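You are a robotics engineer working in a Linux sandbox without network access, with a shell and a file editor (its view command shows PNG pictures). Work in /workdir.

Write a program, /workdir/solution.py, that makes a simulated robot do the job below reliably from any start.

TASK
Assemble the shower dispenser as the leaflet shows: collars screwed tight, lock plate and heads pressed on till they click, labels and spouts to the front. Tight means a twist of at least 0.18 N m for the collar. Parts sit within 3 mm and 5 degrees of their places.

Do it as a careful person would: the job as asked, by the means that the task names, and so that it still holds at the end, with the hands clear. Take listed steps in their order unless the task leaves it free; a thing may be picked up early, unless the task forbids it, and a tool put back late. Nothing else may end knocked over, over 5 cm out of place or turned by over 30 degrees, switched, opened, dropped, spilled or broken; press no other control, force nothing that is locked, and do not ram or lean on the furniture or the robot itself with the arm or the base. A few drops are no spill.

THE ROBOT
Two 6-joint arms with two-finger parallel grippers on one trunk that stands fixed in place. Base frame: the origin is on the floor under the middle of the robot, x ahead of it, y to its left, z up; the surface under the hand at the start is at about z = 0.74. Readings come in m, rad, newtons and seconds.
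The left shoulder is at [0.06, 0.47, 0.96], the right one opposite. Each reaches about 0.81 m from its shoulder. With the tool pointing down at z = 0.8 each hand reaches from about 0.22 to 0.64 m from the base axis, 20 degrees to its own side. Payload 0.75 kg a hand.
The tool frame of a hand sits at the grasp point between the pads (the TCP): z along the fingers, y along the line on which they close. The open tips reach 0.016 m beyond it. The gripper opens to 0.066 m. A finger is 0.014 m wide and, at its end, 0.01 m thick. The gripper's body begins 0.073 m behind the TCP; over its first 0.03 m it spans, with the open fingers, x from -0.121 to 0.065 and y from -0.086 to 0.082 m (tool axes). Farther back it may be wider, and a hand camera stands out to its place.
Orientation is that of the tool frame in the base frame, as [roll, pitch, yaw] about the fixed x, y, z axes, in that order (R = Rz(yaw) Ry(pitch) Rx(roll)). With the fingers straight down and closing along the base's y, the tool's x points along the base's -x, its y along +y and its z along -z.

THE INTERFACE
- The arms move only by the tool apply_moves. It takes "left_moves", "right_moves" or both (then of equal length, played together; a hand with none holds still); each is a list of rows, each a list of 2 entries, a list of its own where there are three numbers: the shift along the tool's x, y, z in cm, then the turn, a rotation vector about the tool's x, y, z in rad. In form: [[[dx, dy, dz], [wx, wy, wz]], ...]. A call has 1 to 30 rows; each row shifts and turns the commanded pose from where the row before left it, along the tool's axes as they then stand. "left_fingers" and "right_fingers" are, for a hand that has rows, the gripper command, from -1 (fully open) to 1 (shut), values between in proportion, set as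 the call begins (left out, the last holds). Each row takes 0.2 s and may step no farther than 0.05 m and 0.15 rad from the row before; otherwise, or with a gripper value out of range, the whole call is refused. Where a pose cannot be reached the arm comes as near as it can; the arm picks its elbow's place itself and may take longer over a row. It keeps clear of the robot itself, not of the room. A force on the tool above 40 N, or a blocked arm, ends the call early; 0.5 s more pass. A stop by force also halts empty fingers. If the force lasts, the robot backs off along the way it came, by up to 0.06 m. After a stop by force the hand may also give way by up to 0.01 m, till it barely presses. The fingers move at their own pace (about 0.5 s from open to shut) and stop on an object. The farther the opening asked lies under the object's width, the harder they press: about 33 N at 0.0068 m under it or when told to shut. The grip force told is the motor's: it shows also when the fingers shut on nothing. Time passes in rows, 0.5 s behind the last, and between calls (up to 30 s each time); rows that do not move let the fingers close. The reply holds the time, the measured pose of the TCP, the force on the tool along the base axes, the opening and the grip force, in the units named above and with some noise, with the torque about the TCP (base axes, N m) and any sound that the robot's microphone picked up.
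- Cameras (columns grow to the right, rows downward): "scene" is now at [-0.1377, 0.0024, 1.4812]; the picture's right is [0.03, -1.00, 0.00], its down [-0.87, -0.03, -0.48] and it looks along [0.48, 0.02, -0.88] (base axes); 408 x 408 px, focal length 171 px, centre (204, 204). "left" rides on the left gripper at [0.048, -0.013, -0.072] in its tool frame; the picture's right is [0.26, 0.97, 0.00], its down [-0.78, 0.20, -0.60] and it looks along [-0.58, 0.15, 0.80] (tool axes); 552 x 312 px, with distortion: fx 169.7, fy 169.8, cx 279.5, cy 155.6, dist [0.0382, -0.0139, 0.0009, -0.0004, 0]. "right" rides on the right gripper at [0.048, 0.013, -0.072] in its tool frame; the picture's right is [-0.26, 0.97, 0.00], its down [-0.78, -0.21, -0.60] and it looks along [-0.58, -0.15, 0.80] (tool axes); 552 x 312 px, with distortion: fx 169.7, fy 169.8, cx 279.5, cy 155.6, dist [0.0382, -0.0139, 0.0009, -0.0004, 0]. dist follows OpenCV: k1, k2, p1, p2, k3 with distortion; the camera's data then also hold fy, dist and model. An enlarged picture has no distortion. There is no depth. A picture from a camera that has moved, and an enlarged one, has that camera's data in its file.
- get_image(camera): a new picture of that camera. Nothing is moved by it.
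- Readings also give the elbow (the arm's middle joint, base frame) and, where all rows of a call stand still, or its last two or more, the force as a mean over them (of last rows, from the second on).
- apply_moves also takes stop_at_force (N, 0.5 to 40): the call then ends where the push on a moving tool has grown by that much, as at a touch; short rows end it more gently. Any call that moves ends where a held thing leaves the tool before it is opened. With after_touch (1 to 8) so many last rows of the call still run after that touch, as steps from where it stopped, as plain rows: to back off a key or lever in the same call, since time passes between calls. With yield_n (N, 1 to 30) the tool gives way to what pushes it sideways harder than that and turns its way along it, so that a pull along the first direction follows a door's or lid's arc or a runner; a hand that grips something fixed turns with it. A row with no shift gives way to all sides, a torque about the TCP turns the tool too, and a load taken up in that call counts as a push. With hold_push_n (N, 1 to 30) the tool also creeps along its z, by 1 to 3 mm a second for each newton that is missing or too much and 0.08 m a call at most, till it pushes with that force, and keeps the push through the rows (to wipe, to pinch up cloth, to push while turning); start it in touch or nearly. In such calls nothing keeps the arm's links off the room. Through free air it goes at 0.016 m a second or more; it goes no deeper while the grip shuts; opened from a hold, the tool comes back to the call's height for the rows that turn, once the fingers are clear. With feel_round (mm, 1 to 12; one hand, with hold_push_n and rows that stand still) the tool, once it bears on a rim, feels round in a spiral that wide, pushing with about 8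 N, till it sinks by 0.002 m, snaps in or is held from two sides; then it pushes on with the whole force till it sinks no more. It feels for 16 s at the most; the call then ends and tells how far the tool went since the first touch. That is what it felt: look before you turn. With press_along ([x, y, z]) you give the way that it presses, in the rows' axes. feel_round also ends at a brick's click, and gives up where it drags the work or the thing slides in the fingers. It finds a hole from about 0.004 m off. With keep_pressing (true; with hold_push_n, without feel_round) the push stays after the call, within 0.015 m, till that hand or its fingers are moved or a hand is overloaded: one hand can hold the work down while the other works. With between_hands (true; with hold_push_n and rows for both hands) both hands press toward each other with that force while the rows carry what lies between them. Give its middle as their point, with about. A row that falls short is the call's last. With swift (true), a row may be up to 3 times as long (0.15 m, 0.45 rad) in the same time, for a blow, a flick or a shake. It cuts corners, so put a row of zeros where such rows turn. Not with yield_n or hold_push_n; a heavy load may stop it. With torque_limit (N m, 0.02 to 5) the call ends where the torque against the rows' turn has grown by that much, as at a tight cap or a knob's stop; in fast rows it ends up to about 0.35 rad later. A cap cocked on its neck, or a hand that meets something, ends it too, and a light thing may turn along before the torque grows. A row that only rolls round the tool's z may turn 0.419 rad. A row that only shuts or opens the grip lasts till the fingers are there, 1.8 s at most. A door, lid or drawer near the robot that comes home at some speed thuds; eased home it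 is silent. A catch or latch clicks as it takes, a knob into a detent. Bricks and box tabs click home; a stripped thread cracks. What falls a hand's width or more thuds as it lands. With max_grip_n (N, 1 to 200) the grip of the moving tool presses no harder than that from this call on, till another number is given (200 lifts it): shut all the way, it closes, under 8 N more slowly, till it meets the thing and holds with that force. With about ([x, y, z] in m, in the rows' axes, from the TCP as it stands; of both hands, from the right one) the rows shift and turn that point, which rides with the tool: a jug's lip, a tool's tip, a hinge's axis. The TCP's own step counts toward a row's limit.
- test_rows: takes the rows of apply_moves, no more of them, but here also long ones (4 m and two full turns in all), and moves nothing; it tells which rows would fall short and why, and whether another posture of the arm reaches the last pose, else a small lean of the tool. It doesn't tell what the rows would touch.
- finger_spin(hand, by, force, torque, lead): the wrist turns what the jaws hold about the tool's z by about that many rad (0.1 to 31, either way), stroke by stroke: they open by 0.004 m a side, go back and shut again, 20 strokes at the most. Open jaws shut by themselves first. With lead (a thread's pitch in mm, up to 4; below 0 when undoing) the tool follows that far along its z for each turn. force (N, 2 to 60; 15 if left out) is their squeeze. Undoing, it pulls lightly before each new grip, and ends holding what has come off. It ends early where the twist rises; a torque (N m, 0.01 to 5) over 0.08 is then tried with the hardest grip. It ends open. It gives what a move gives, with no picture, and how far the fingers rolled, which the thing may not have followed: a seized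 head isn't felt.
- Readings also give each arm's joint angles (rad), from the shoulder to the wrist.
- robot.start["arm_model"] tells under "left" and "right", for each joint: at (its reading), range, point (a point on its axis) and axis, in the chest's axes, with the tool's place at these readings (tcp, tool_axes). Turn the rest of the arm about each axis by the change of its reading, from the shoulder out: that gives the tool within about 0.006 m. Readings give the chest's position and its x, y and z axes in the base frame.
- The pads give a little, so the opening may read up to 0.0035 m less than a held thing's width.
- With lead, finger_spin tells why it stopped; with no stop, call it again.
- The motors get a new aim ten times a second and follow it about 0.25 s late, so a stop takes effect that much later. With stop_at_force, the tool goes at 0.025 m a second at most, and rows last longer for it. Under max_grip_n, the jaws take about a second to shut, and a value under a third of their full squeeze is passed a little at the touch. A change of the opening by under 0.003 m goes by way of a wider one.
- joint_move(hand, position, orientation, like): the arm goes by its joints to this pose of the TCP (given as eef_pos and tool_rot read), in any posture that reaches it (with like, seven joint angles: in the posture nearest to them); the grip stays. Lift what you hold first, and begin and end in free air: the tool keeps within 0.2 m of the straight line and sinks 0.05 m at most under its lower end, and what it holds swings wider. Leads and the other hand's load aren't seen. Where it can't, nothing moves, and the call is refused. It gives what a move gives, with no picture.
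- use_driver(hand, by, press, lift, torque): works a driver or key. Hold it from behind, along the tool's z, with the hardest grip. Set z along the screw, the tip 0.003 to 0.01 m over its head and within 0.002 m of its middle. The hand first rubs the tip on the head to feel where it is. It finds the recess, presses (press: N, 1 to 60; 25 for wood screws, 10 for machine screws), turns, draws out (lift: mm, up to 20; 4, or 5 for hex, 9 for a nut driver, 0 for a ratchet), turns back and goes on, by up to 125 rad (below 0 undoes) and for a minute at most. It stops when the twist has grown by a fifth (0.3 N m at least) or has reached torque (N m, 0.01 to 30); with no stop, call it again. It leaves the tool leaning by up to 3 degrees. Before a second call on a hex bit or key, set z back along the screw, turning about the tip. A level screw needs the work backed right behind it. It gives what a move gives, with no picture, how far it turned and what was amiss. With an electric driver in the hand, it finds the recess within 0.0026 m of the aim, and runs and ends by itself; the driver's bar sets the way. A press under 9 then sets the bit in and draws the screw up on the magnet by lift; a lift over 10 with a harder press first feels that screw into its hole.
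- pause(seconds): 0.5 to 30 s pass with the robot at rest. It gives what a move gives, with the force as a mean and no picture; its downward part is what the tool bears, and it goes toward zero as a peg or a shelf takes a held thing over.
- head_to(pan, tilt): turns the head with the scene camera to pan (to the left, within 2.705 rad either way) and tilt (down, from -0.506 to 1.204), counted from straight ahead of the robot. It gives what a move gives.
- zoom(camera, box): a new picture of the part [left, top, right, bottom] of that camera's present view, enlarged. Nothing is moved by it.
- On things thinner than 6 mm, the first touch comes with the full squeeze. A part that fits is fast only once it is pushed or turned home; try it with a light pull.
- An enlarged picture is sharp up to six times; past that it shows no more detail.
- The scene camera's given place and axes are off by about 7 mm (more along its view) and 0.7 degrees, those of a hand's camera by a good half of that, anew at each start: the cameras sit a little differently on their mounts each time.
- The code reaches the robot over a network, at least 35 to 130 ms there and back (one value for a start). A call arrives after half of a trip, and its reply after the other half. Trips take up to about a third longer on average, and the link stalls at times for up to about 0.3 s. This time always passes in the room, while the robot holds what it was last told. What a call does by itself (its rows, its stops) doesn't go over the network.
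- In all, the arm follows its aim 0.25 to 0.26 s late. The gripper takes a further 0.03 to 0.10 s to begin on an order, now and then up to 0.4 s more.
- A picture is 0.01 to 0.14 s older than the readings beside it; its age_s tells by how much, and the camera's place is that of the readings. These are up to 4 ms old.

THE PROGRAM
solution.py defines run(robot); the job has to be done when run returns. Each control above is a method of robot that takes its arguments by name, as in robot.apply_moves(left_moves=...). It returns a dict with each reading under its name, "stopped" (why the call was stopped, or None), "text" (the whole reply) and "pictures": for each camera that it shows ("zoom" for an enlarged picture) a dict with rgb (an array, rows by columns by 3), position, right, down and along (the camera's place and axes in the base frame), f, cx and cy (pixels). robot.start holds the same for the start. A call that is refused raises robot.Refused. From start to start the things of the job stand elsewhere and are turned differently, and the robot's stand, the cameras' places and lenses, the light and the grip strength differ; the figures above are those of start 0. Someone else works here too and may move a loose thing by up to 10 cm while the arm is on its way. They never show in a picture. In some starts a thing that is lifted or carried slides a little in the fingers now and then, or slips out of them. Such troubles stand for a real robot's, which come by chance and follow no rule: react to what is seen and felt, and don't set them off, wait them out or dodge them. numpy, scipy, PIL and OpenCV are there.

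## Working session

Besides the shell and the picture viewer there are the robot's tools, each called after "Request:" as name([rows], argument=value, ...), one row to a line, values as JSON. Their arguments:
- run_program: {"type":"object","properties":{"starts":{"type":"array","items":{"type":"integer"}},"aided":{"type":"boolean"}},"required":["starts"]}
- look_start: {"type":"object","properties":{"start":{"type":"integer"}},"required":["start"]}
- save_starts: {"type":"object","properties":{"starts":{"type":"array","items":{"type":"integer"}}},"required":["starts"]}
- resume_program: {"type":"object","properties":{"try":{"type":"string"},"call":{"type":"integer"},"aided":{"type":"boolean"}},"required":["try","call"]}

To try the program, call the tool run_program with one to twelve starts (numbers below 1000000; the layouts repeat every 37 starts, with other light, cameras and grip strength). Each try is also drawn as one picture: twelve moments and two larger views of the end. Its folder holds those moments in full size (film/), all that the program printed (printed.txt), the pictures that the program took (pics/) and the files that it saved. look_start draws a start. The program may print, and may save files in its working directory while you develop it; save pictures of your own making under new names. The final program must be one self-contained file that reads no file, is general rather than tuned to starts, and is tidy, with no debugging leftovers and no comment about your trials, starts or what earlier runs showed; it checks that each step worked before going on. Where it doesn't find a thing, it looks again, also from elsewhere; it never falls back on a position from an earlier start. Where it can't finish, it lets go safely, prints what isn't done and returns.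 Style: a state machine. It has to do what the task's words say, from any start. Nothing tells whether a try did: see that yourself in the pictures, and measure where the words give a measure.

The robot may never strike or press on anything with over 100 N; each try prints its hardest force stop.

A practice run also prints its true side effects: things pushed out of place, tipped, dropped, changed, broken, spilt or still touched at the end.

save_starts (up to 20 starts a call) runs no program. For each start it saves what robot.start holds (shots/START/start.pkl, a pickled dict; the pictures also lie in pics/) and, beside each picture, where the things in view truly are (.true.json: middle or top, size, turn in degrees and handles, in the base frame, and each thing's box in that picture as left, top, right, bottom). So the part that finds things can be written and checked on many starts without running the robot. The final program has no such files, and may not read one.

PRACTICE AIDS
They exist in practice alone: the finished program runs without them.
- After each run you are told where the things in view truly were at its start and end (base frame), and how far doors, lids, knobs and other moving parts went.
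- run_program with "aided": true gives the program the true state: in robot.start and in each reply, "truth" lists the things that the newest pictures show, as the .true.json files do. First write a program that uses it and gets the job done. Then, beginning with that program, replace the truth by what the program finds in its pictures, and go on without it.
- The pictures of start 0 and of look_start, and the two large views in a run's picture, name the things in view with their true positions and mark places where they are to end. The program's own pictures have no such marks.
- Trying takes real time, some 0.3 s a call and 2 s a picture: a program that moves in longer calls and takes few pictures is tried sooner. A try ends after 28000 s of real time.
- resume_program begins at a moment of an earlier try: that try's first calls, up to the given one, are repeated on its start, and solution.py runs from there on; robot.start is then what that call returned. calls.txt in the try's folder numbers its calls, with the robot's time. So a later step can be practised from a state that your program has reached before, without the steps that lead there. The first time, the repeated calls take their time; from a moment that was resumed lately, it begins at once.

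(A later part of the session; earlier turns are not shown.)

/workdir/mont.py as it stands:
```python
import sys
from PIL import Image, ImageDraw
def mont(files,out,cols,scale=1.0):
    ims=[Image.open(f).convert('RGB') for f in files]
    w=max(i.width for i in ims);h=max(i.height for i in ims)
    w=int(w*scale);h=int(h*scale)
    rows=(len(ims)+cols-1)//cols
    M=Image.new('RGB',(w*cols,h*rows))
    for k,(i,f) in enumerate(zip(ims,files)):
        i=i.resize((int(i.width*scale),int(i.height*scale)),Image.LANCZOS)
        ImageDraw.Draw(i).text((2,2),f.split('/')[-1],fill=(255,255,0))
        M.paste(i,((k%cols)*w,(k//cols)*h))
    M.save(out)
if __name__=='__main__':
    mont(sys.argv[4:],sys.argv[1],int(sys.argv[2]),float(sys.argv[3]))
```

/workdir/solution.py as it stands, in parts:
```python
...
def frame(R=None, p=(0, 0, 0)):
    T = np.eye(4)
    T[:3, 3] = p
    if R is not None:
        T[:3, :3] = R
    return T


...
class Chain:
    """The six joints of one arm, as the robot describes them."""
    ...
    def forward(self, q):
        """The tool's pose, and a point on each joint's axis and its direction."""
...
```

```bash
cd /workdir; P=runs/006_start0/pics; python3 mont.py v/a.png 3 1.0 $P/006_zoom.png $P/007_zoom.png $P/008_zoom.png $P/009_zoom.png $P/010_zoom.png $P/005_scene.png;  python3 mont.py v/b.png 3 1.0 $P/012_right.png $P/016_right.png $P/021_right.png $P/026_right.png $P/030_right.png $P/034_right.png $P/037_right.png $P/042_right.png $P/052_left.png; python3 lay.py | head -330
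```

```text
== 0 bracket [0.295, -0.01, 0.806] -90.0 L [0.2735, 0.0939, 1.0574] R [0.3683, -0.196, 1.0245] n 16
     body wash bottle (0.249, 0.365, 0.803) rel [-0.046, 0.375] 38.0 0 
     conditioner bottle (0.334, 0.373, 0.803) rel [0.039, 0.383] 80.0 0 
     leaflet [0.413, 0.032] -98.0
     pump head (0.478, -0.24, 0.758) rel [0.183, -0.23] 104.0 21 
     shampoo bottle (0.586, 0.184, 0.765) rel [0.291, 0.194] -156.0 90 
== 1 bracket [0.345, -0.06, 0.806] -90.0 L [0.3443, 0.0727, 1.0365] R [0.3327, -0.2535, 1.0959] n 15
     body wash bottle (0.267, 0.232, 0.803) rel [-0.078, 0.292] 12.0 0 
     collar (0.327, -0.317, 0.758) rel [-0.018, -0.257] 38.0 0 
     conditioner bottle (0.44, 0.076, 0.803) rel [0.095, 0.136] 80.0 0 
     shampoo bottle (0.329, 0.112, 0.803) rel [-0.016, 0.172] 126.0 0 
== 2 bracket [0.345, 0.09, 0.806] -90.0 L [0.3585, 0.2909, 1.065] R [0.3437, -0.0797, 1.0215] n 15
     body wash bottle (0.628, 0.292, 0.765) rel [0.283, 0.202] -60.0 90 
     conditioner bottle (0.261, 0.049, 0.803) rel [-0.084, -0.041] -44.0 0 
     shampoo bottle (0.49, 0.471, 0.803) rel [0.145, 0.381] 96.0 0 
== 3 bracket [0.395, -0.06, 0.806] -90.0 L [0.273, 0.6281, 1.0019] R [0.348, -0.2305, 1.0503] n 13
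     body wash bottle (0.389, 0.236, 0.803) rel [-0.006, 0.296] 40.0 0 
     collar (0.377, -0.254, 0.758) rel [-0.018, -0.194] -82.0 0 
     conditioner bottle (0.506, 0.134, 0.803) rel [0.111, 0.194] -11.0 0 
     pump head (0.56, -0.412, 0.76) rel [0.165, -0.352] -70.0 0 
     shampoo bottle (0.7, 0.247, 0.765) rel [0.305, 0.307] 119.0 90 
     yellow cloth (0.469, 0.465, 0.746) rel [0.074, 0.525] None None {'name': 'yellow cloth', 'centre': [0.469, 0.465, 0.746], 'corners': [[0.61, 0.383, 0.743], [0.602, 0.51, 0.745], [0.34, 0.55, 0.756], [0.361, 0.361, 0.743]], 'top_z': 0.759, 'box': [563, 46, 598, 123]}
== 4 bracket [0.295, 0.09, 0.806] -90.0 L [0.3089, 0.173, 1.0574] R [0.3468, -0.0593, 1.0284] n 16
     body wash bottle (0.265, 0.452, 0.803) rel [-0.03, 0.362] -136.0 0 
     collar (0.31, -0.102, 0.758) rel [0.015, -0.192] 122.0 0 
     conditioner bottle (0.408, 0.424, 0.803) rel [0.113, 0.334] 109.0 0 
     leaflet [0.38, 0.048] -83.0
     shampoo bottle (0.37, 0.267, 0.803) rel [0.075, 0.177] 155.0 0 
== 5 bracket [0.395, 0.04, 0.806] -90.0 L [0.3168, 0.1565, 1.0287] R [0.2731, -0.0929, 1.0654] n 15
     body wash bottle (0.349, 0.391, 0.803) rel [-0.046, 0.351] -69.0 0 
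     collar (0.375, -0.163, 0.758) rel [-0.02, -0.203] -63.0 0 
     collar (0.394, -0.225, 0.758) rel [-0.001, -0.265] -100.0 0 
     conditioner bottle (0.48, 0.335, 0.803) rel [0.085, 0.295] 137.0 0 
     shampoo bottle (0.334, 0.243, 0.803) rel [-0.061, 0.203] 171.0 0 
== 6 bracket [0.395, 0.09, 0.806] -90.0 L [0.3703, 0.2708, 1.0666] R [0.3483, -0.0501, 1.0122] n 15
     body wash bottle (0.668, 0.258, 0.777) rel [0.273, 0.168] -178.0 75 
     collar (0.372, -0.163, 0.758) rel [-0.023, -0.253] 120.0 0 
     collar (0.378, -0.106, 0.758) rel [-0.017, -0.196] -176.0 0 
     conditioner bottle (0.479, -0.029, 0.803) rel [0.084, -0.119] 81.0 0 
     shampoo bottle (0.501, 0.301, 0.803) rel [0.106, 0.211] 142.0 0 
== 7 bracket [0.395, -0.01, 0.806] -90.0 L [0.3142, 0.1617, 1.0523] R [0.3171, -0.1554, 1.0549] n 15
     body wash bottle (0.376, 0.166, 0.803) rel [-0.019, 0.176] 43.0 0 
     collar (0.371, -0.258, 0.758) rel [-0.024, -0.248] 151.0 0 
     conditioner bottle (0.475, 0.189, 0.803) rel [0.08, 0.199] 130.0 0 
     pump head (0.555, -0.273, 0.761) rel [0.16, -0.263] 77.0 13 
     shampoo bottle (0.443, 0.345, 0.803) rel [0.048, 0.355] 104.0 0 
== 8 bracket [0.395, 0.09, 0.806] -90.0 L [0.2748, 0.7603, 0.9911] R [0.3444, -0.0728, 0.968] n 14
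     body wash bottle (0.358, 0.37, 0.803) rel [-0.037, 0.28] -50.0 0 
     collar (0.402, -0.236, 0.758) rel [0.007, -0.326] 87.0 0 
     conditioner bottle (0.671, 0.112, 0.772) rel [0.276, 0.022] 89.0 82 
     pump head (0.548, -0.176, 0.762) rel [0.153, -0.266] 117.0 8 
     shampoo bottle (0.486, 0.35, 0.803) rel [0.091, 0.26] 162.0 0 
     yellow cloth (0.469, 0.615, 0.746) rel [0.074, 0.525] None None {'name': 'yellow cloth', 'centre': [0.469, 0.615, 0.746], 'corners': [[0.61, 0.533, 0.743], [0.602, 0.66, 0.745], [0.34, 0.7, 0.756], [0.361, 0.511, 0.743]], 'top_z': 0.759}
== 9 bracket [0.295, -0.06, 0.806] -90.0 L [0.3463, 0.0624, 1.0038] R [0.3036, -0.181, 1.0696] n 16
     body wash bottle (0.557, 0.222, 0.797) rel [0.262, 0.282] 154.0 15 
     collar (0.275, -0.36, 0.758) rel [-0.02, -0.3] 89.0 0 
     conditioner bottle (0.392, 0.099, 0.803) rel [0.097, 0.159] -119.0 0 
     leaflet [0.381, -0.069] -96.0
     shampoo bottle (0.31, 0.112, 0.803) rel [0.015, 0.172] 114.0 0 
== 10 bracket [0.295, -0.01, 0.806] -90.0 L [0.336, 0.1088, 1.0505] R [0.3075, -0.1742, 1.0827] n 15
     body wash bottle (0.445, 0.368, 0.803) rel [0.15, 0.378] 116.0 0 
     conditioner bottle (0.348, 0.158, 0.803) rel [0.053, 0.168] 123.0 0 
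     shampoo bottle (0.336, 0.237, 0.803) rel [0.041, 0.247] 110.0 0 
== 11 bracket [0.395, 0.14, 0.806] -90.0 L [0.2506, 0.7777, 1.0009] R [0.2835, -0.0508, 1.0633] n 13
     body wash bottle (0.712, 0.43, 0.765) rel [0.317, 0.29] 164.0 90 
     conditioner bottle (0.494, 0.391, 0.803) rel [0.099, 0.251] -54.0 0 
     pump head (0.535, -0.081, 0.76) rel [0.14, -0.221] 22.0 0 
     pump head (0.551, -0.223, 0.76) rel [0.156, -0.363] -17.0 95 
     shampoo bottle (0.416, 0.347, 0.803) rel [0.021, 0.207] 76.0 0 
     yellow cloth (0.469, 0.665, 0.746) rel [0.074, 0.525] None None {'name': 'yellow cloth', 'centre': [0.469, 0.665, 0.746], 'corners': [[0.61, 0.583, 0.743], [0.602, 0.71, 0.745], [0.34, 0.75, 0.756], [0.361, 0.561, 0.743]], 'top_z': 0.759, 'box': [561, 52, 598, 123]}
== 12 bracket [0.345, 0.09, 0.806] -90.0 L [0.4293, 0.3225, 1.0159] R [0.344, -0.0761, 0.9963] n 16
     body wash bottle (0.338, 0.261, 0.803) rel [-0.007, 0.171] -128.0 0 
     collar (0.339, -0.237, 0.758) rel [-0.006, -0.327] -130.0 0 
     collar (0.359, -0.154, 0.758) rel [0.014, -0.244] -96.0 0 
     conditioner bottle (0.42, 0.353, 0.803) rel [0.075, 0.263] 59.0 0 
     leaflet [0.419, 0.015] -89.0
     pump head (0.492, -0.128, 0.76) rel [0.147, -0.218] 148.0 0 
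     shampoo bottle (0.33, 0.405, 0.803) rel [-0.015, 0.315] -14.0 0 
     yellow cloth (0.419, 0.615, 0.746) rel [0.074, 0.525] None None {'name': 'yellow cloth', 'centre': [0.419, 0.615, 0.746], 'corners': [[0.56, 0.533, 0.743], [0.552, 0.66, 0.745], [0.29, 0.7, 0.756], [0.311, 0.511, 0.743]], 'top_z': 0.759, 'box': [550, 16, 596, 110]}
== 13 bracket [0.395, -0.06, 0.806] -90.0 L [0.2786, 0.6192, 0.9975] R [0.259, -0.128, 1.0881] n 15
     body wash bottle (0.47, 0.03, 0.803) rel [0.075, 0.09] 173.0 0 
     collar (0.401, -0.258, 0.758) rel [0.006, -0.198] 24.0 0 
     conditioner bottle (0.479, 0.196, 0.803) rel [0.084, 0.256] -64.0 0 
     shampoo bottle (0.335, 0.146, 0.803) rel [-0.06, 0.206] 17.0 0 
     yellow cloth (0.469, 0.465, 0.746) rel [0.074, 0.525] None None {'name': 'yellow cloth', 'centre': [0.469, 0.465, 0.746], 'corners': [[0.61, 0.383, 0.743], [0.602, 0.51, 0.745], [0.34, 0.55, 0.756], [0.361, 0.361, 0.743]], 'top_z': 0.759, 'box': [509, 12, 599, 135]}
== 14 bracket [0.445, 0.09, 0.806] -90.0 L [0.2787, 0.761, 1.0723] R [0.2856, -0.038, 1.0577] n 14
     body wash bottle (0.368, 0.465, 0.803) rel [-0.077, 0.375] 118.0 0 
     conditioner bottle (0.551, 0.268, 0.803) rel [0.106, 0.178] -147.0 0 
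     shampoo bottle (0.525, 0.389, 0.803) rel [0.08, 0.299] 111.0 0 
     yellow cloth (0.519, 0.615, 0.746) rel [0.074, 0.525] None None {'name': 'yellow cloth', 'centre': [0.519, 0.615, 0.746], 'corners': [[0.66, 0.533, 0.743], [0.652, 0.66, 0.745], [0.39, 0.7, 0.756], [0.411, 0.511, 0.743]], 'top_z': 0.759, 'box': [530, 62, 598, 127]}
== 15 bracket [0.395, -0.01, 0.806] -90.0 L [0.2533, 0.653, 1.0781] R [0.3156, -0.1588, 1.0577] n 13
     body wash bottle (0.605, 0.363, 0.803) rel [0.21, 0.373] 66.0 0 
     conditioner bottle (0.318, 0.181, 0.803) rel [-0.077, 0.191] -19.0 0 
     pump head (0.571, -0.361, 0.758) rel [0.176, -0.351] 106.0 24 
     shampoo bottle (0.324, 0.338, 0.803) rel [-0.071, 0.348] 29.0 0 
     yellow cloth (0.469, 0.515, 0.746) rel [0.074, 0.525] None None {'name': 'yellow cloth', 'centre': [0.469, 0.515, 0.746], 'corners': [[0.61, 0.433, 0.743], [0.602, 0.56, 0.745], [0.34, 0.6, 0.756], [0.361, 0.411, 0.743]], 'top_z': 0.759, 'box': [571, 29, 591, 86]}
== 16 bracket [0.345, 0.04, 0.806] -90.0 L [0.3264, 0.1343, 1.0125] R [0.3288, -0.126, 1.014] n 16
     body wash bottle (0.437, 0.307, 0.803) rel [0.092, 0.267] -177.0 0 
     conditioner bottle (0.435, -0.081, 0.803) rel [0.09, -0.121] -31.0 0 
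     leaflet [0.386, 0.05] -97.0
     pump head (0.474, -0.186, 0.76) rel [0.129, -0.226] -104.0 0 
     shampoo bottle (0.262, 0.153, 0.803) rel [-0.083, 0.113] -85.0 0 
== 17 bracket [0.295, 0.14, 0.806] -90.0 L [0.357, 0.2849, 1.0076] R [0.2883, -0.0167, 1.0464] n 16
     body wash bottle (0.385, 0.297, 0.803) rel [0.09, 0.157] 69.0 0 
     collar (0.275, -0.12, 0.758) rel [-0.02, -0.26] -98.0 0 
     collar (0.276, -0.191, 0.758) rel [-0.019, -0.331] 134.0 0 
     conditioner bottle (0.391, 0.214, 0.803) rel [0.096, 0.074] 7.0 0 
     leaflet [0.414, -0.011] -78.0
     pump head (0.44, -0.205, 0.76) rel [0.145, -0.345] -153.0 0 
     shampoo bottle (0.586, 0.398, 0.765) rel [0.291, 0.258] 3.0 90 
== 18 bracket [0.245, 0.04, 0.806] -90.0 L [0.3514, 0.226, 1.0776] R [0.3271, -0.1307, 0.995] n 16
     body wash bottle (0.548, 0.294, 0.765) rel [0.303, 0.254] -128.0 90 
     conditioner bottle (0.239, 0.216, 0.803) rel [-0.006, 0.176] -3.0 0 
     leaflet [0.418, -0.069] -98.0
     pump head (0.41, -0.303, 0.762) rel [0.165, -0.343] 127.0 9 
     pump head (0.417, -0.171, 0.76) rel [0.172, -0.211] 0.0 0 
     shampoo bottle (0.339, 0.306, 0.803) rel [0.094, 0.266] 2.0 0 
== 19 bracket [0.395, -0.01, 0.806] -90.0 L [0.3367, 0.7046, 1.0294] R [0.3297, -0.1253, 1.0456] n 15
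     body wash bottle (0.659, 0.252, 0.793) rel [0.264, 0.262] -119.0 0 
     conditioner bottle (0.486, -0.16, 0.803) rel [0.091, -0.15] -136.0 0 
     shampoo bottle (0.494, 0.174, 0.803) rel [0.099, 0.184] 161.0 0 
     yellow cloth (0.469, 0.515, 0.746) rel [0.074, 0.525] None None {'name': 'yellow cloth', 'centre': [0.469, 0.515, 0.746], 'corners': [[0.61, 0.433, 0.743], [0.602, 0.56, 0.745], [0.34, 0.6, 0.756], [0.361, 0.411, 0.743]], 'top_z': 0.759, 'box': [568, 45, 596, 108]}
== 20 bracket [0.395, 0.09, 0.806] -90.0 L [0.3325, 0.2532, 1.0605] R [0.3478, -0.0543, 0.9676] n 15
     body wash bottle (0.554, 0.464, 0.803) rel [0.159, 0.374] 101.0 0 
     collar (0.383, -0.218, 0.758) rel [-0.012, -0.308] -74.0 0 
     conditioner bottle (0.465, 0.386, 0.803) rel [0.07, 0.296] 126.0 0 
     shampoo bottle (0.347, 0.404, 0.803) rel [-0.048, 0.314] -23.0 0 
== 21 bracket [0.395, -0.06, 0.806] -90.0 L [0.281, 0.6188, 1.0768] R [0.3616, -0.2083, 1.0299] n 15
     body wash bottle (0.359, 0.248, 0.803) rel [-0.036, 0.308] 99.0 0 
     collar (0.4, -0.308, 0.758) rel [0.005, -0.248] -146.0 0 
     conditioner bottle (0.5, 0.104, 0.803) rel [0.105, 0.164] 175.0 0 
     shampoo bottle (0.666, 0.107, 0.784) rel [0.271, 0.167] 104.0 64 
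     yellow cloth (0.469, 0.465, 0.746) rel [0.074, 0.525] None None {'name': 'yellow cloth', 'centre': [0.469, 0.465, 0.746], 'corners': [[0.61, 0.383, 0.743], [0.602, 0.51, 0.745], [0.34, 0.55, 0.756], [0.361, 0.361, 0.743]], 'top_z': 0.759, 'box': [554, 7, 594, 100]}
== 22 bracket [0.395, 0.14, 0.806] -90.0 L [0.387, 0.2766, 1.041] R [0.3452, -0.0693, 0.9678] n 15
     body wash bottle (0.458, 0.375, 0.803) rel [0.063, 0.235] 38.0 0 
     conditioner bottle (0.363, 0.321, 0.803) rel [-0.032, 0.181] -86.0 0 
     shampoo bottle (0.485, 0.209, 0.803) rel [0.09, 0.069] 166.0 0 
== 23 bracket [0.295, -0.01, 0.806] -90.0 L [0.3382, 0.1015, 1.0189] R [0.2633, -0.1181, 1.0714] n 15
     body wash bottle (0.233, 0.33, 0.803) rel [-0.062, 0.34] 73.0 0 
     conditioner bottle (0.37, 0.234, 0.803) rel [0.075, 0.244] 108.0 0 
     leaflet [0.395, 0.041] -103.0
     shampoo bottle (0.378, 0.115, 0.803) rel [0.083, 0.125] 172.0 0 
== 24 bracket [0.295, 0.14, 0.806] -90.0 L [0.372, 0.3015, 1.0252] R [0.3485, -0.0478, 0.9672] n 16
     body wash bottle (0.518, 0.451, 0.803) rel [0.223, 0.311] -174.0 0 
     collar (0.288, -0.184, 0.758) rel [-0.007, -0.324] -18.0 0 
     conditioner bottle (0.373, 0.138, 0.803) rel [0.078, -0.002] -100.0 0 
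     leaflet [0.405, 0.001] -81.0
     pump head (0.436, -0.204, 0.758) rel [0.141, -0.344] -139.0 24 
     shampoo bottle (0.338, 0.41, 0.803) rel [0.043, 0.27] 25.0 0 
== 25 bracket [0.295, 0.04, 0.806] -90.0 L [0.4131, 0.2792, 1.0361] R [0.336, -0.1056, 1.0237] n 16
     body wash bottle (0.277, 0.227, 0.803) rel [-0.018, 0.187] 14.0 0 
     conditioner bottle (0.559, 0.354, 0.793) rel [0.264, 0.314] 174.0 0 
     pump head (0.468, -0.159, 0.758) rel [0.173, -0.199] -153.0 24 
     shampoo bottle (0.361, 0.3, 0.803) rel [0.066, 0.26] -163.0 0 
     yellow cloth (0.369, 0.565, 0.746) rel [0.074, 0.525] None None {'name': 'yellow cloth', 'centre': [0.369, 0.565, 0.746], 'corners': [[0.51, 0.483, 0.743], [0.502, 0.61, 0.745], [0.24, 0.65, 0.756], [0.261, 0.461, 0.743]], 'top_z': 0.759, 'box': [581, 52, 586, 69]}
== 26 bracket [0.395, -0.06, 0.806] -90.0 L [0.3486, 0.0507, 1.0198] R [0.4089, -0.2648, 1.0294] n 15
     body wash bottle (0.423, 0.252, 0.803) rel [0.028, 0.312] 71.0 0 
     collar (0.379, -0.312, 0.758) rel [-0.016, -0.252] 163.0 0 
     conditioner bottle (0.524, 0.311, 0.803) rel [0.129, 0.371] 176.0 0 
     shampoo bottle (0.484, 0.023, 0.803) rel [0.089, 0.083] 18.0 0 
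== 27 bracket [0.345, 0.04, 0.806] -90.0 L [0.3318, 0.1203, 1.0172] R [0.2739, -0.0897, 1.0673] n 15
     body wash bottle (0.295, 0.414, 0.803) rel [-0.05, 0.374] -10.0 0 
     conditioner bottle (0.266, 0.302, 0.803) rel [-0.079, 0.262] -54.0 0 
     pump head (0.531, -0.17, 0.758) rel [0.186, -0.21] 143.0 21 
     shampoo bottle (0.263, 0.06, 0.803) rel [-0.082, 0.02] -88.0 0 
== 28 bracket [0.345, 0.04, 0.806] -90.0 L [0.3577, 0.2153, 1.0558] R [0.3298, -0.1241, 1.0275] n 15
     body wash bottle (0.428, 0.325, 0.803) rel [0.083, 0.285] -113.0 0 
     collar (0.326, -0.294, 0.758) rel [-0.019, -0.334] 175.0 0 
     conditioner bottle (0.539, 0.409, 0.803) rel [0.194, 0.369] -74.0 0 
     shampoo bottle (0.617, 0.236, 0.791) rel [0.272, 0.196] -89.0 51 
== 29 bracket [0.345, -0.06, 0.806] -90.0 L [0.2852, 0.043, 1.0432] R [0.3697, -0.193, 1.0175] n 16
     body wash bottle (0.656, 0.191, 0.765) rel [0.311, 0.251] 74.0 90 
     collar (0.334, -0.363, 0.758) rel [-0.011, -0.303] 104.0 0 
     conditioner bottle (0.263, -0.087, 0.803) rel [-0.082, -0.027] 121.0 0 
     leaflet [0.408, -0.017] -87.0
     shampoo bottle (0.307, 0.161, 0.803) rel [-0.038, 0.221] -110.0 0 
== 30 bracket [0.395, -0.01, 0.806] -90.0 L [0.2687, 0.1062, 1.0787] R [0.2715, -0.0987, 1.0858] n 15
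     body wash bottle (0.486, 0.116, 0.803) rel [0.091, 0.126] -23.0 0 
     collar (0.407, -0.208, 0.758) rel [0.012, -0.198] -79.0 0 
     conditioner bottle (0.349, 0.163, 0.803) rel [-0.046, 0.173] 93.0 0 
     shampoo bottle (0.471, 0.32, 0.803) rel [0.076, 0.33] 11.0 0 
== 31 bracket [0.245, -0.01, 0.806] -90.0 L [0.3306, 0.124, 1.0504] R [0.3639, -0.2051, 1.0522] n 15
     body wash bottle (0.249, 0.361, 0.803) rel [0.004, 0.371] 153.0 0 
     conditioner bottle (0.369, 0.369, 0.803) rel [0.124, 0.379] 11.0 0 
     leaflet [0.403, 0.112] -102.0
     pump head (0.373, -0.283, 0.76) rel [0.128, -0.273] -45.0 0 
     shampoo bottle (0.354, 0.237, 0.803) rel [0.109, 0.247] -160.0 0 
== 32 bracket [0.395, 0.04, 0.806] -90.0 L [0.3522, 0.2246, 1.0532] R [0.3417, -0.0868, 1.0314] n 15
     body wash bottle (0.465, 0.23, 0.803) rel [0.07, 0.19] 69.0 0 
     conditioner bottle (0.352, 0.258, 0.803) rel [-0.043, 0.218] -1.0 0 
     shampoo bottle (0.372, 0.397, 0.803) rel [-0.023, 0.357] -98.0 0 
== 33 bracket [0.245, 0.04, 0.806] -90.0 L [0.349, 0.2306, 1.0812] R [0.2704, -0.1005, 1.084] n 16
     body wash bottle (0.33, 0.34, 0.803) rel [0.085, 0.3] -73.0 0 
     collar (0.223, -0.273, 0.758) rel [-0.022, -0.313] 3.0 0 
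     conditioner bottle (0.341, 0.139, 0.803) rel [0.096, 0.099] 106.0 0 
     leaflet [0.377, 0.042] -82.0
     pump head (0.435, -0.16, 0.758) rel [0.19, -0.2] 94.0 21 
     shampoo bottle (0.266, 0.236, 0.803) rel [0.021, 0.196] -64.0 0 
== 34 bracket [0.295, 0.04, 0.806] -90.0 L [0.3145, 0.1606, 1.0499] R [0.3855, -0.1586, 0.969] n 16
     body wash bottle (0.367, 0.224, 0.803) rel [0.072, 0.184] -91.0 0 
     collar (0.275, -0.166, 0.758) rel [-0.02, -0.206] -88.0 0 
     collar (0.28, -0.292, 0.758) rel [-0.015, -0.332] 34.0 0 
     conditioner bottle (0.405, 0.303, 0.803) rel [0.11, 0.263] 154.0 0 
     leaflet [0.392, 0.047] -97.0
     pump head (0.467, -0.231, 0.76) rel [0.172, -0.271] -124.0 0 
     shampoo bottle (0.293, 0.243, 0.803) rel [-0.002, 0.203] -176.0 0 
== 35 bracket [0.295, -0.06, 0.806] -90.0 L [0.2846, 0.0454, 1.0467] R [0.3265, -0.3108, 1.0084] n 16
     body wash bottle (0.255, 0.129, 0.803) rel [-0.04, 0.189] 161.0 0 
     collar (0.301, -0.242, 0.758) rel [0.006, -0.182] 151.0 0 
     collar (0.304, -0.312, 0.758) rel [0.009, -0.252] 82.0 0 
     conditioner bottle (0.405, 0.159, 0.803) rel [0.11, 0.219] 66.0 0 
     leaflet [0.386, -0.074] -93.0
     shampoo bottle (0.382, -0.09, 0.803) rel [0.087, -0.03] 65.0 0 
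== 36 bracket [0.345, 0.04, 0.806] -90.0 L [0.3579, 0.2149, 1.0222] R [0.3394, -0.096, 1.0299] n 15
     body wash bottle (0.411, 0.334, 0.803) rel [0.066, 0.294] 84.0 0 
     collar (0.355, -0.224, 0.758) rel [0.01, -0.264] 0.0 0 
     conditioner bottle (0.431, 0.245, 0.803) rel [0.086, 0.205] -127.0 0 
     pump head (0.501, -0.247, 0.761) rel [0.156, -0.287] 86.0 13 
     shampoo bottle (0.301, 0.34, 0.803) rel [-0.044, 0.3] 33.0 0 
== 37 bracket [0.295, -0.01, 0.806] -90.0 L [0.3356, 0.1089, 1.0493] R [0.311, -0.1664, 1.0858] n 16
     body wash bottle (0.249, 0.365, 0.803) rel [-0.046, 0.375] 38.0 0 
     conditioner bottle (0.334, 0.373, 0.803) rel [0.039, 0.383] 80.0 0 
     leaflet [0.413, 0.032] -98.0
     pump head (0.478, -0.24, 0.758) rel [0.183, -0.23] 104.0 21 
     shampoo bottle (0.586, 0.184, 0.765) rel [0.291, 0.194] -156.0 90 
== 38 bracket [0.345, -0.06, 0.806] -90.0 L [0.3463, 0.0624, 1.0156] R [0.374, -0.2942, 1.0414] n 15
     body wash bottle (0.267, 0.232, 0.803) rel [-0.078, 0.292] 12.0 0 
     collar (0.327, -0.317, 0.758) rel [-0.018, -0.257] 38.0 0 
     conditioner bottle (0.44, 0.076, 0.803) rel [0.095, 0.136] 80.0 0 
     shampoo bottle (0.329, 0.112, 0.803) rel [-0.016, 0.172] 126.0 0 
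== 39 bracket [0.345, 0.09, 0.806] -90.0 L [0.4265, 0.346, 1.0637] R [0.3421, -0.0822, 0.9676] n 16
     body wash bottle (0.628, 0.292, 0.765) rel [0.283, 0.202] -60.0 90 
     conditioner bottle (0.261, 0.049, 0.803) rel [-0.084, -0.041] -44.0 0 
     shampoo bottle (0.49, 0.471, 0.803) rel [0.145, 0.381] 96.0 0 
     yellow cloth (0.419, 0.615, 0.746) rel [0.074, 0.525] None None {'name': 'yellow cloth', 'centre': [0.419, 0.615, 0.746], 'corners': [[0.56, 0.533, 0.743], [0.552, 0.66, 0.745], [0.29, 0.7, 0.756], [0.311, 0.511, 0.743]], 'top_z': 0.759}
```

View /workdir/v/a.png

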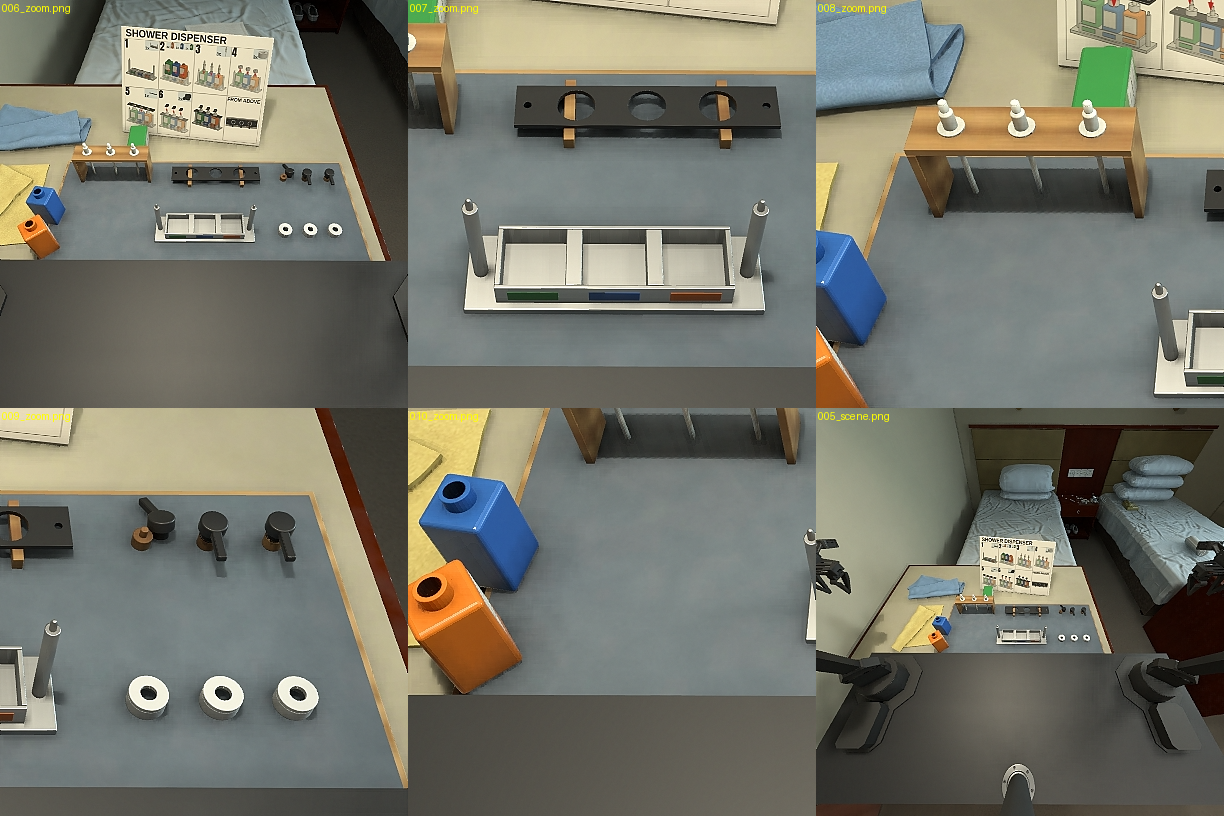

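View /workdir/v/b.png

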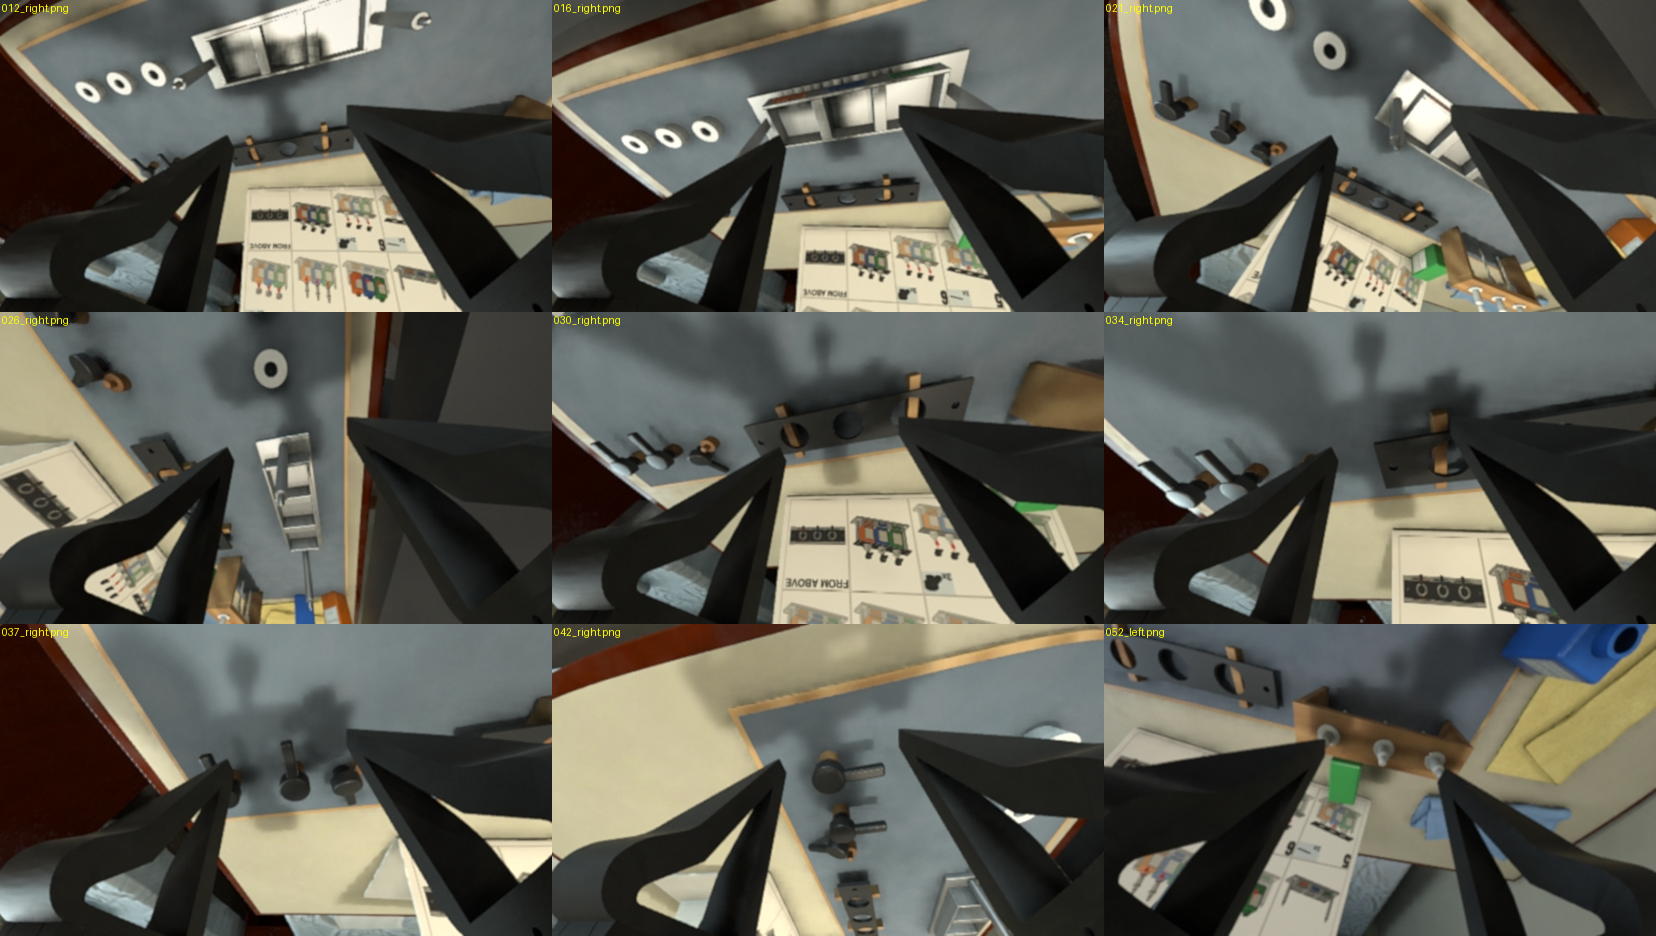

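```bash
cd /workdir; cat t5.py t6.py t7.py t9.py; cat runs/007_start0/solution.py | tail -32; cat > t1.py <<'E'
import pickle
for f in 'a_geom','c_arm': exec(open(f'src/{f}.py').read())
np.set_printoptions(precision=4,suppress=True,linewidth=160)
r=pickle.load(open('shots/1/start.pkl','rb'))
print(r.keys()); print(r['text'][:1500])
for h in('left','right'):
    c=Chain(r['arm_model'][h],frame(np.array(r['chest axes']).T,r['chest position']))
    T,p,a=c.forward(np.zeros(6)); print(T);print(p);print(a); print(c.range)
E
python3 t1.py
```

```text
exec(''.join(open(f).read() for f in('src/a_geom.py','src/b_view.py','src/c_arm.py','explib.py')))
d=pickle.load(open('runs/007_start0/log.pkl','rb')); s=d['start']
np.set_printoptions(suppress=True,linewidth=200,precision=3)
ch=Chain(s['arm_model']['left'],frame(p=s['chest position']))
L=[];W=[];Q=[]
for tag,T,r in d['log']:
    M=tool(r,'left'); q=np.array(r['left_joint angles'])[JOINTS]; qc=ch.solve(T,q); qm=ch.solve(M,q)
    _,J=ch.jacobian(qm); L.append(qm-qc); W.append(np.r_[r['left_ft_force'],r['left_moment']]); Q.append(qm)
L,W,Q=map(np.array,(L,W,Q))
print(J)
A=np.c_[L,np.ones(len(L))]
x=np.linalg.lstsq(A,W,rcond=None)[0]; print(x.T, (W-A@x).std(0))
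print(np.linalg.pinv(J[:3].T)); print(np.linalg.inv(J[:3,:3].T))
tau=W[:,:3]@J[:3,:3]
for i in range(0,60): print(L[i]*1e3,tau[i],W[i,3:])
from dims import *
import pickle
d=pickle.load(open('runs/008_start0/log.pkl','rb'))
L=d['log']
gam=lambda im,s:(255*(cv2.resize(im,None,fx=s,fy=s,interpolation=cv2.INTER_CUBIC)/255.)**0.55).astype(np.uint8)
grid([gam(L[i][3][k]['rgb'],1.4) for i,k in((0,0),(0,1),(2,0),(2,1),(5,1),(7,1),(10,0),(10,1),(14,0),(14,1))],2,'v/a.png')
from dims import *
import pickle
from scipy.optimize import least_squares
exec(open('explib.py').read())
d=pickle.load(open('runs/008_start0/log.pkl','rb'))
L=d['log']
# hand-picked vertices (right camera zoom, 1.4x) at two openings
pts={0:{-1:dict(near=(1011-773,223),far=(989-773,178),apex=(967-773,270)),1:dict(near=(1378-773,135),far=(1375-773,83),apex=(1431-773,168))},
     2:{-1:dict(near=(1096-773,645-441),far=(1078-773,597-441),apex=(1066-773,688-441)),1:dict(near=(1278-773,601-441),far=(1270-773,548-441),apex=(1310-773,637-441))}}
for name in('near','far','apex'):
    A=np.zeros((3,3));b=np.zeros(3)
    for i in pts:
        v=View(L[i][3][1]); r=L[i][2]; H=inv(tool(r,'right'))@v.told
        for s in(-1,1):
            ray=H[:3,:3]@v.rays((np.array(pts[i][s][name])+.5)/1.4-.5)[0]; o=H[:3,3]-s*Y*r['right_width']/2
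            M=np.eye(3)-np.outer(ray,ray); A+=M; b+=M@o
    print(name,np.linalg.solve(A,b)*1e3)
for i in(0,4,5,9):
    v=View(L[i][3][0]); r=L[i][2]; H=inv(tool(r,L[i][1]))@v.told; print(H.round(4))
from dims import *
import pickle,sys
exec(open('explib.py').read())
d=pickle.load(open('runs/008_start0/log.pkl','rb'))
L=d['log']
ims=[]
for i,ax in((10,0),(14,1)):
    v=View(L[i][3][0]); r=L[i][2]; T=inv(v.told)@tool(r,'left')
    # rectify onto the tool's plane through the axis
    u,z=np.meshgrid(np.arange(-150,150,.5),np.arange(-260,40,.5)); P=np.zeros(u.shape+(3,)); P[...,ax]=u*MM; P[...,2]=z*MM
    im=View.sample(v.rgb,v.pixels(carry(T,P))); im=(255*(im/255.)**.55).astype(np.uint8).copy()
    for k in range(0,600,40): cv2.line(im,(k+20,0),(k+20,599),(255,0,0) if k==280 else (255,255,0),1); cv2.line(im,(0,k),(599,k),(255,0,0) if k==520 else (255,255,0),1)
    ims.append(im); print(inv(T)[:3,3])
ims+= [cv2.resize((255*(L[i][3][0]['rgb']/255.)**.55).astype(np.uint8),(600,600)) for i in(11,15)]
grid(ims,2,'v/a.png')
            miss = np.r_[goal[:3, 3] - T[:3, 3], rotvec(goal[:3, :3] @ T[:3, :3].T)]
            if np.abs(miss).max() < 1e-6:
                return q
            step = J.T @ np.linalg.solve(J @ J.T + 1e-7 * np.eye(6), miss)
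            q += step / max(1, np.abs(step).max() / 0.4)
        return None
import pickle,time
def tool(r,h): return frame(Rotation.from_euler('xyz',r[h+'_tool_rot']).as_matrix(),r[h+'_eef_pos'])
def rows(A,B,step=0.04,ang=0.12):
    rv=rotvec(A[:3,:3].T@B[:3,:3]); d=B[:3,3]-A[:3,3]
    n=int(max(1,np.ceil(np.linalg.norm(d)/step),np.ceil(np.linalg.norm(rv)/ang)))
    return [[list(map(float,(A[:3,:3]@turn(rv*i/n)).T@d/n*100)),list(map(float,rv/n))] for i in range(n)]
def ori(p,yaw=0,tilt=0): return frame(turn(Z*yaw*DEG)@DOWN@turn(Y*tilt*DEG),p)
STILL=[[0,0,0],[0,0,0]]
def run(robot):
    r=robot.start; LOG=[]
    h='left'; cmd=[tool(r,h)]
    def go(T,tag,extra=0,pre=(),**k):
        rr=[];c=cmd[0]
        for P in list(pre)+[T]: rr+=rows(c,P); c=P
        r=robot.apply_moves(**{h+'_moves':rr+[STILL]*extra},**k); cmd[0]=T
        LOG.append((tag,T,r)); return r
    def jm(T):
        r=robot.joint_move(hand=h,position=list(T[:3,3]),orientation=list(Rotation.from_matrix(T[:3,:3]).as_euler('xyz'))); cmd[0]=T; LOG.append(('jm',T,r)); return r
    robot.apply_moves(right_moves=rows(tool(r,'right'),ori([.3,-.5,1.05])))
    T0=ori([.33,.05,.92]); print(jm(T0)['text'])
    for i in range(4): LOG.append(('pause',T0,robot.pause(seconds=1)))
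    for ax in range(3):
        for k in list(range(1,9))+list(range(7,-9,-1))+list(range(-7,1)):
            go(frame(p=np.eye(3)[ax]*k*1.5*MM)@T0,f'ax{ax}')
    for i in range(3): LOG.append(('pause',T0,robot.pause(seconds=3)))
    pickle.dump(dict(log=LOG,start=robot.start),open('log.pkl','wb'))
dict_keys(['stopped', 'text', 'time', 'left_eef_pos', 'left_tool_rot', 'left_ft_force', 'left_moment', 'left_width', 'left_grip_force', 'left_joint angles', 'left_elbow', 'right_eef_pos', 'right_tool_rot', 'right_ft_force', 'right_moment', 'right_width', 'right_grip_force', 'right_joint angles', 'right_elbow', 'chest position', 'chest axes', 'head pan, tilt', 'pictures', 'arm_model'])
time: 0.0
left_eef_pos: [0.3443, 0.0727, 1.0365]
left_tool_rot: [3.127, -0.01, 3.136]
left_ft_force: [0.9, 0.1, -0.4]
left_moment: [-0.02, -0.01, 0.0]
left_width: 0.0661
left_grip_force: 0.1
left_joint angles: [0.949, 0.496, 0.0, 0.941, 0.002, 1.724, 0.942]
left_elbow: [0.1739, 0.3109, 1.1966]
right_eef_pos: [0.3327, -0.2535, 1.0959]
right_tool_rot: [-3.133, -0.01, -3.14]
right_ft_force: [-0.3, 0.2, 0.5]
right_moment: [-0.07, 0.02, 0.02]
right_width: 0.0661
right_grip_force: 0.0
right_joint angles: [0.672, -0.023, 0.0, 1.478, 0.0, 1.7, 0.668]
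right_elbow: [0.1021, -0.4377, 1.2603]
chest position: [-0.0001, 0.0001, 0.9601]
chest axes: [[1.0, -0.0002, 0.0], [0.0002, 1.0, 0.0], [0.0, 0.0, 1.0]]
head pan, tilt: [0.017, 0.826]
[[ 1.      0.0009 -0.0009  0.1195]
 [-0.0009  1.     -0.      0.4701]
 [ 0.0009  0.      1.      1.7598]
 [ 0.      0.      0.      1.    ]]
[[0.06   0.4701 0.912 ]
 [0.06   0.4701 0.9601]
 [0.1196 0.4701 1.2601]
 [0.1196 0.4701 1.46  ]
 [0.1196 0.4701 1.56  ]
 [0.1196 0.4701 1.6648]]
[[ 0.      0.     -1.    ]
 [ 0.0002  1.      0.    ]
 [ 0.0002  1.      0.    ]
 [ 0.     -0.0001 -1.    ]
 [ 0.0001  1.     -0.    ]
 [ 0.0001 -0.     -1.    ]]
[[-3.0543  3.0543]
 [-1.8151  1.2217]
 [ 0.0349  3.1067]
 [-3.0543  3.0543]
 [-1.8326  2.1991]
 [-3.0543  3.0543]]
[[ 1.     -0.0006 -0.0007  0.1193]
 [ 0.0006  1.     -0.     -0.47  ]
 [ 0.0007  0.      1.      1.7598]
 [ 0.      0.      0.      1.    ]]
[[ 0.0598 -0.4699  0.9121]
 [ 0.0598 -0.4699  0.9601]
 [ 0.1194 -0.4699  1.2601]
 [ 0.1194 -0.47    1.4601]
 [ 0.1193 -0.47    1.5601]
 [ 0.1194 -0.47    1.6648]]
[[ 0.      0.      1.    ]
 [ 0.0002  1.      0.    ]
 [ 0.0002  1.      0.    ]
 [ 0.0001 -0.      1.    ]
 [ 0.0001  1.      0.    ]
 [ 0.0001 -0.      1.    ]]
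[[-3.0543  3.0543]
 [-1.8151  1.2217]
 [ 0.0349  3.1067]
 [-3.0543  3.0543]
 [-1.8326  2.1991]
 [-3.0543  3.0543]]
```

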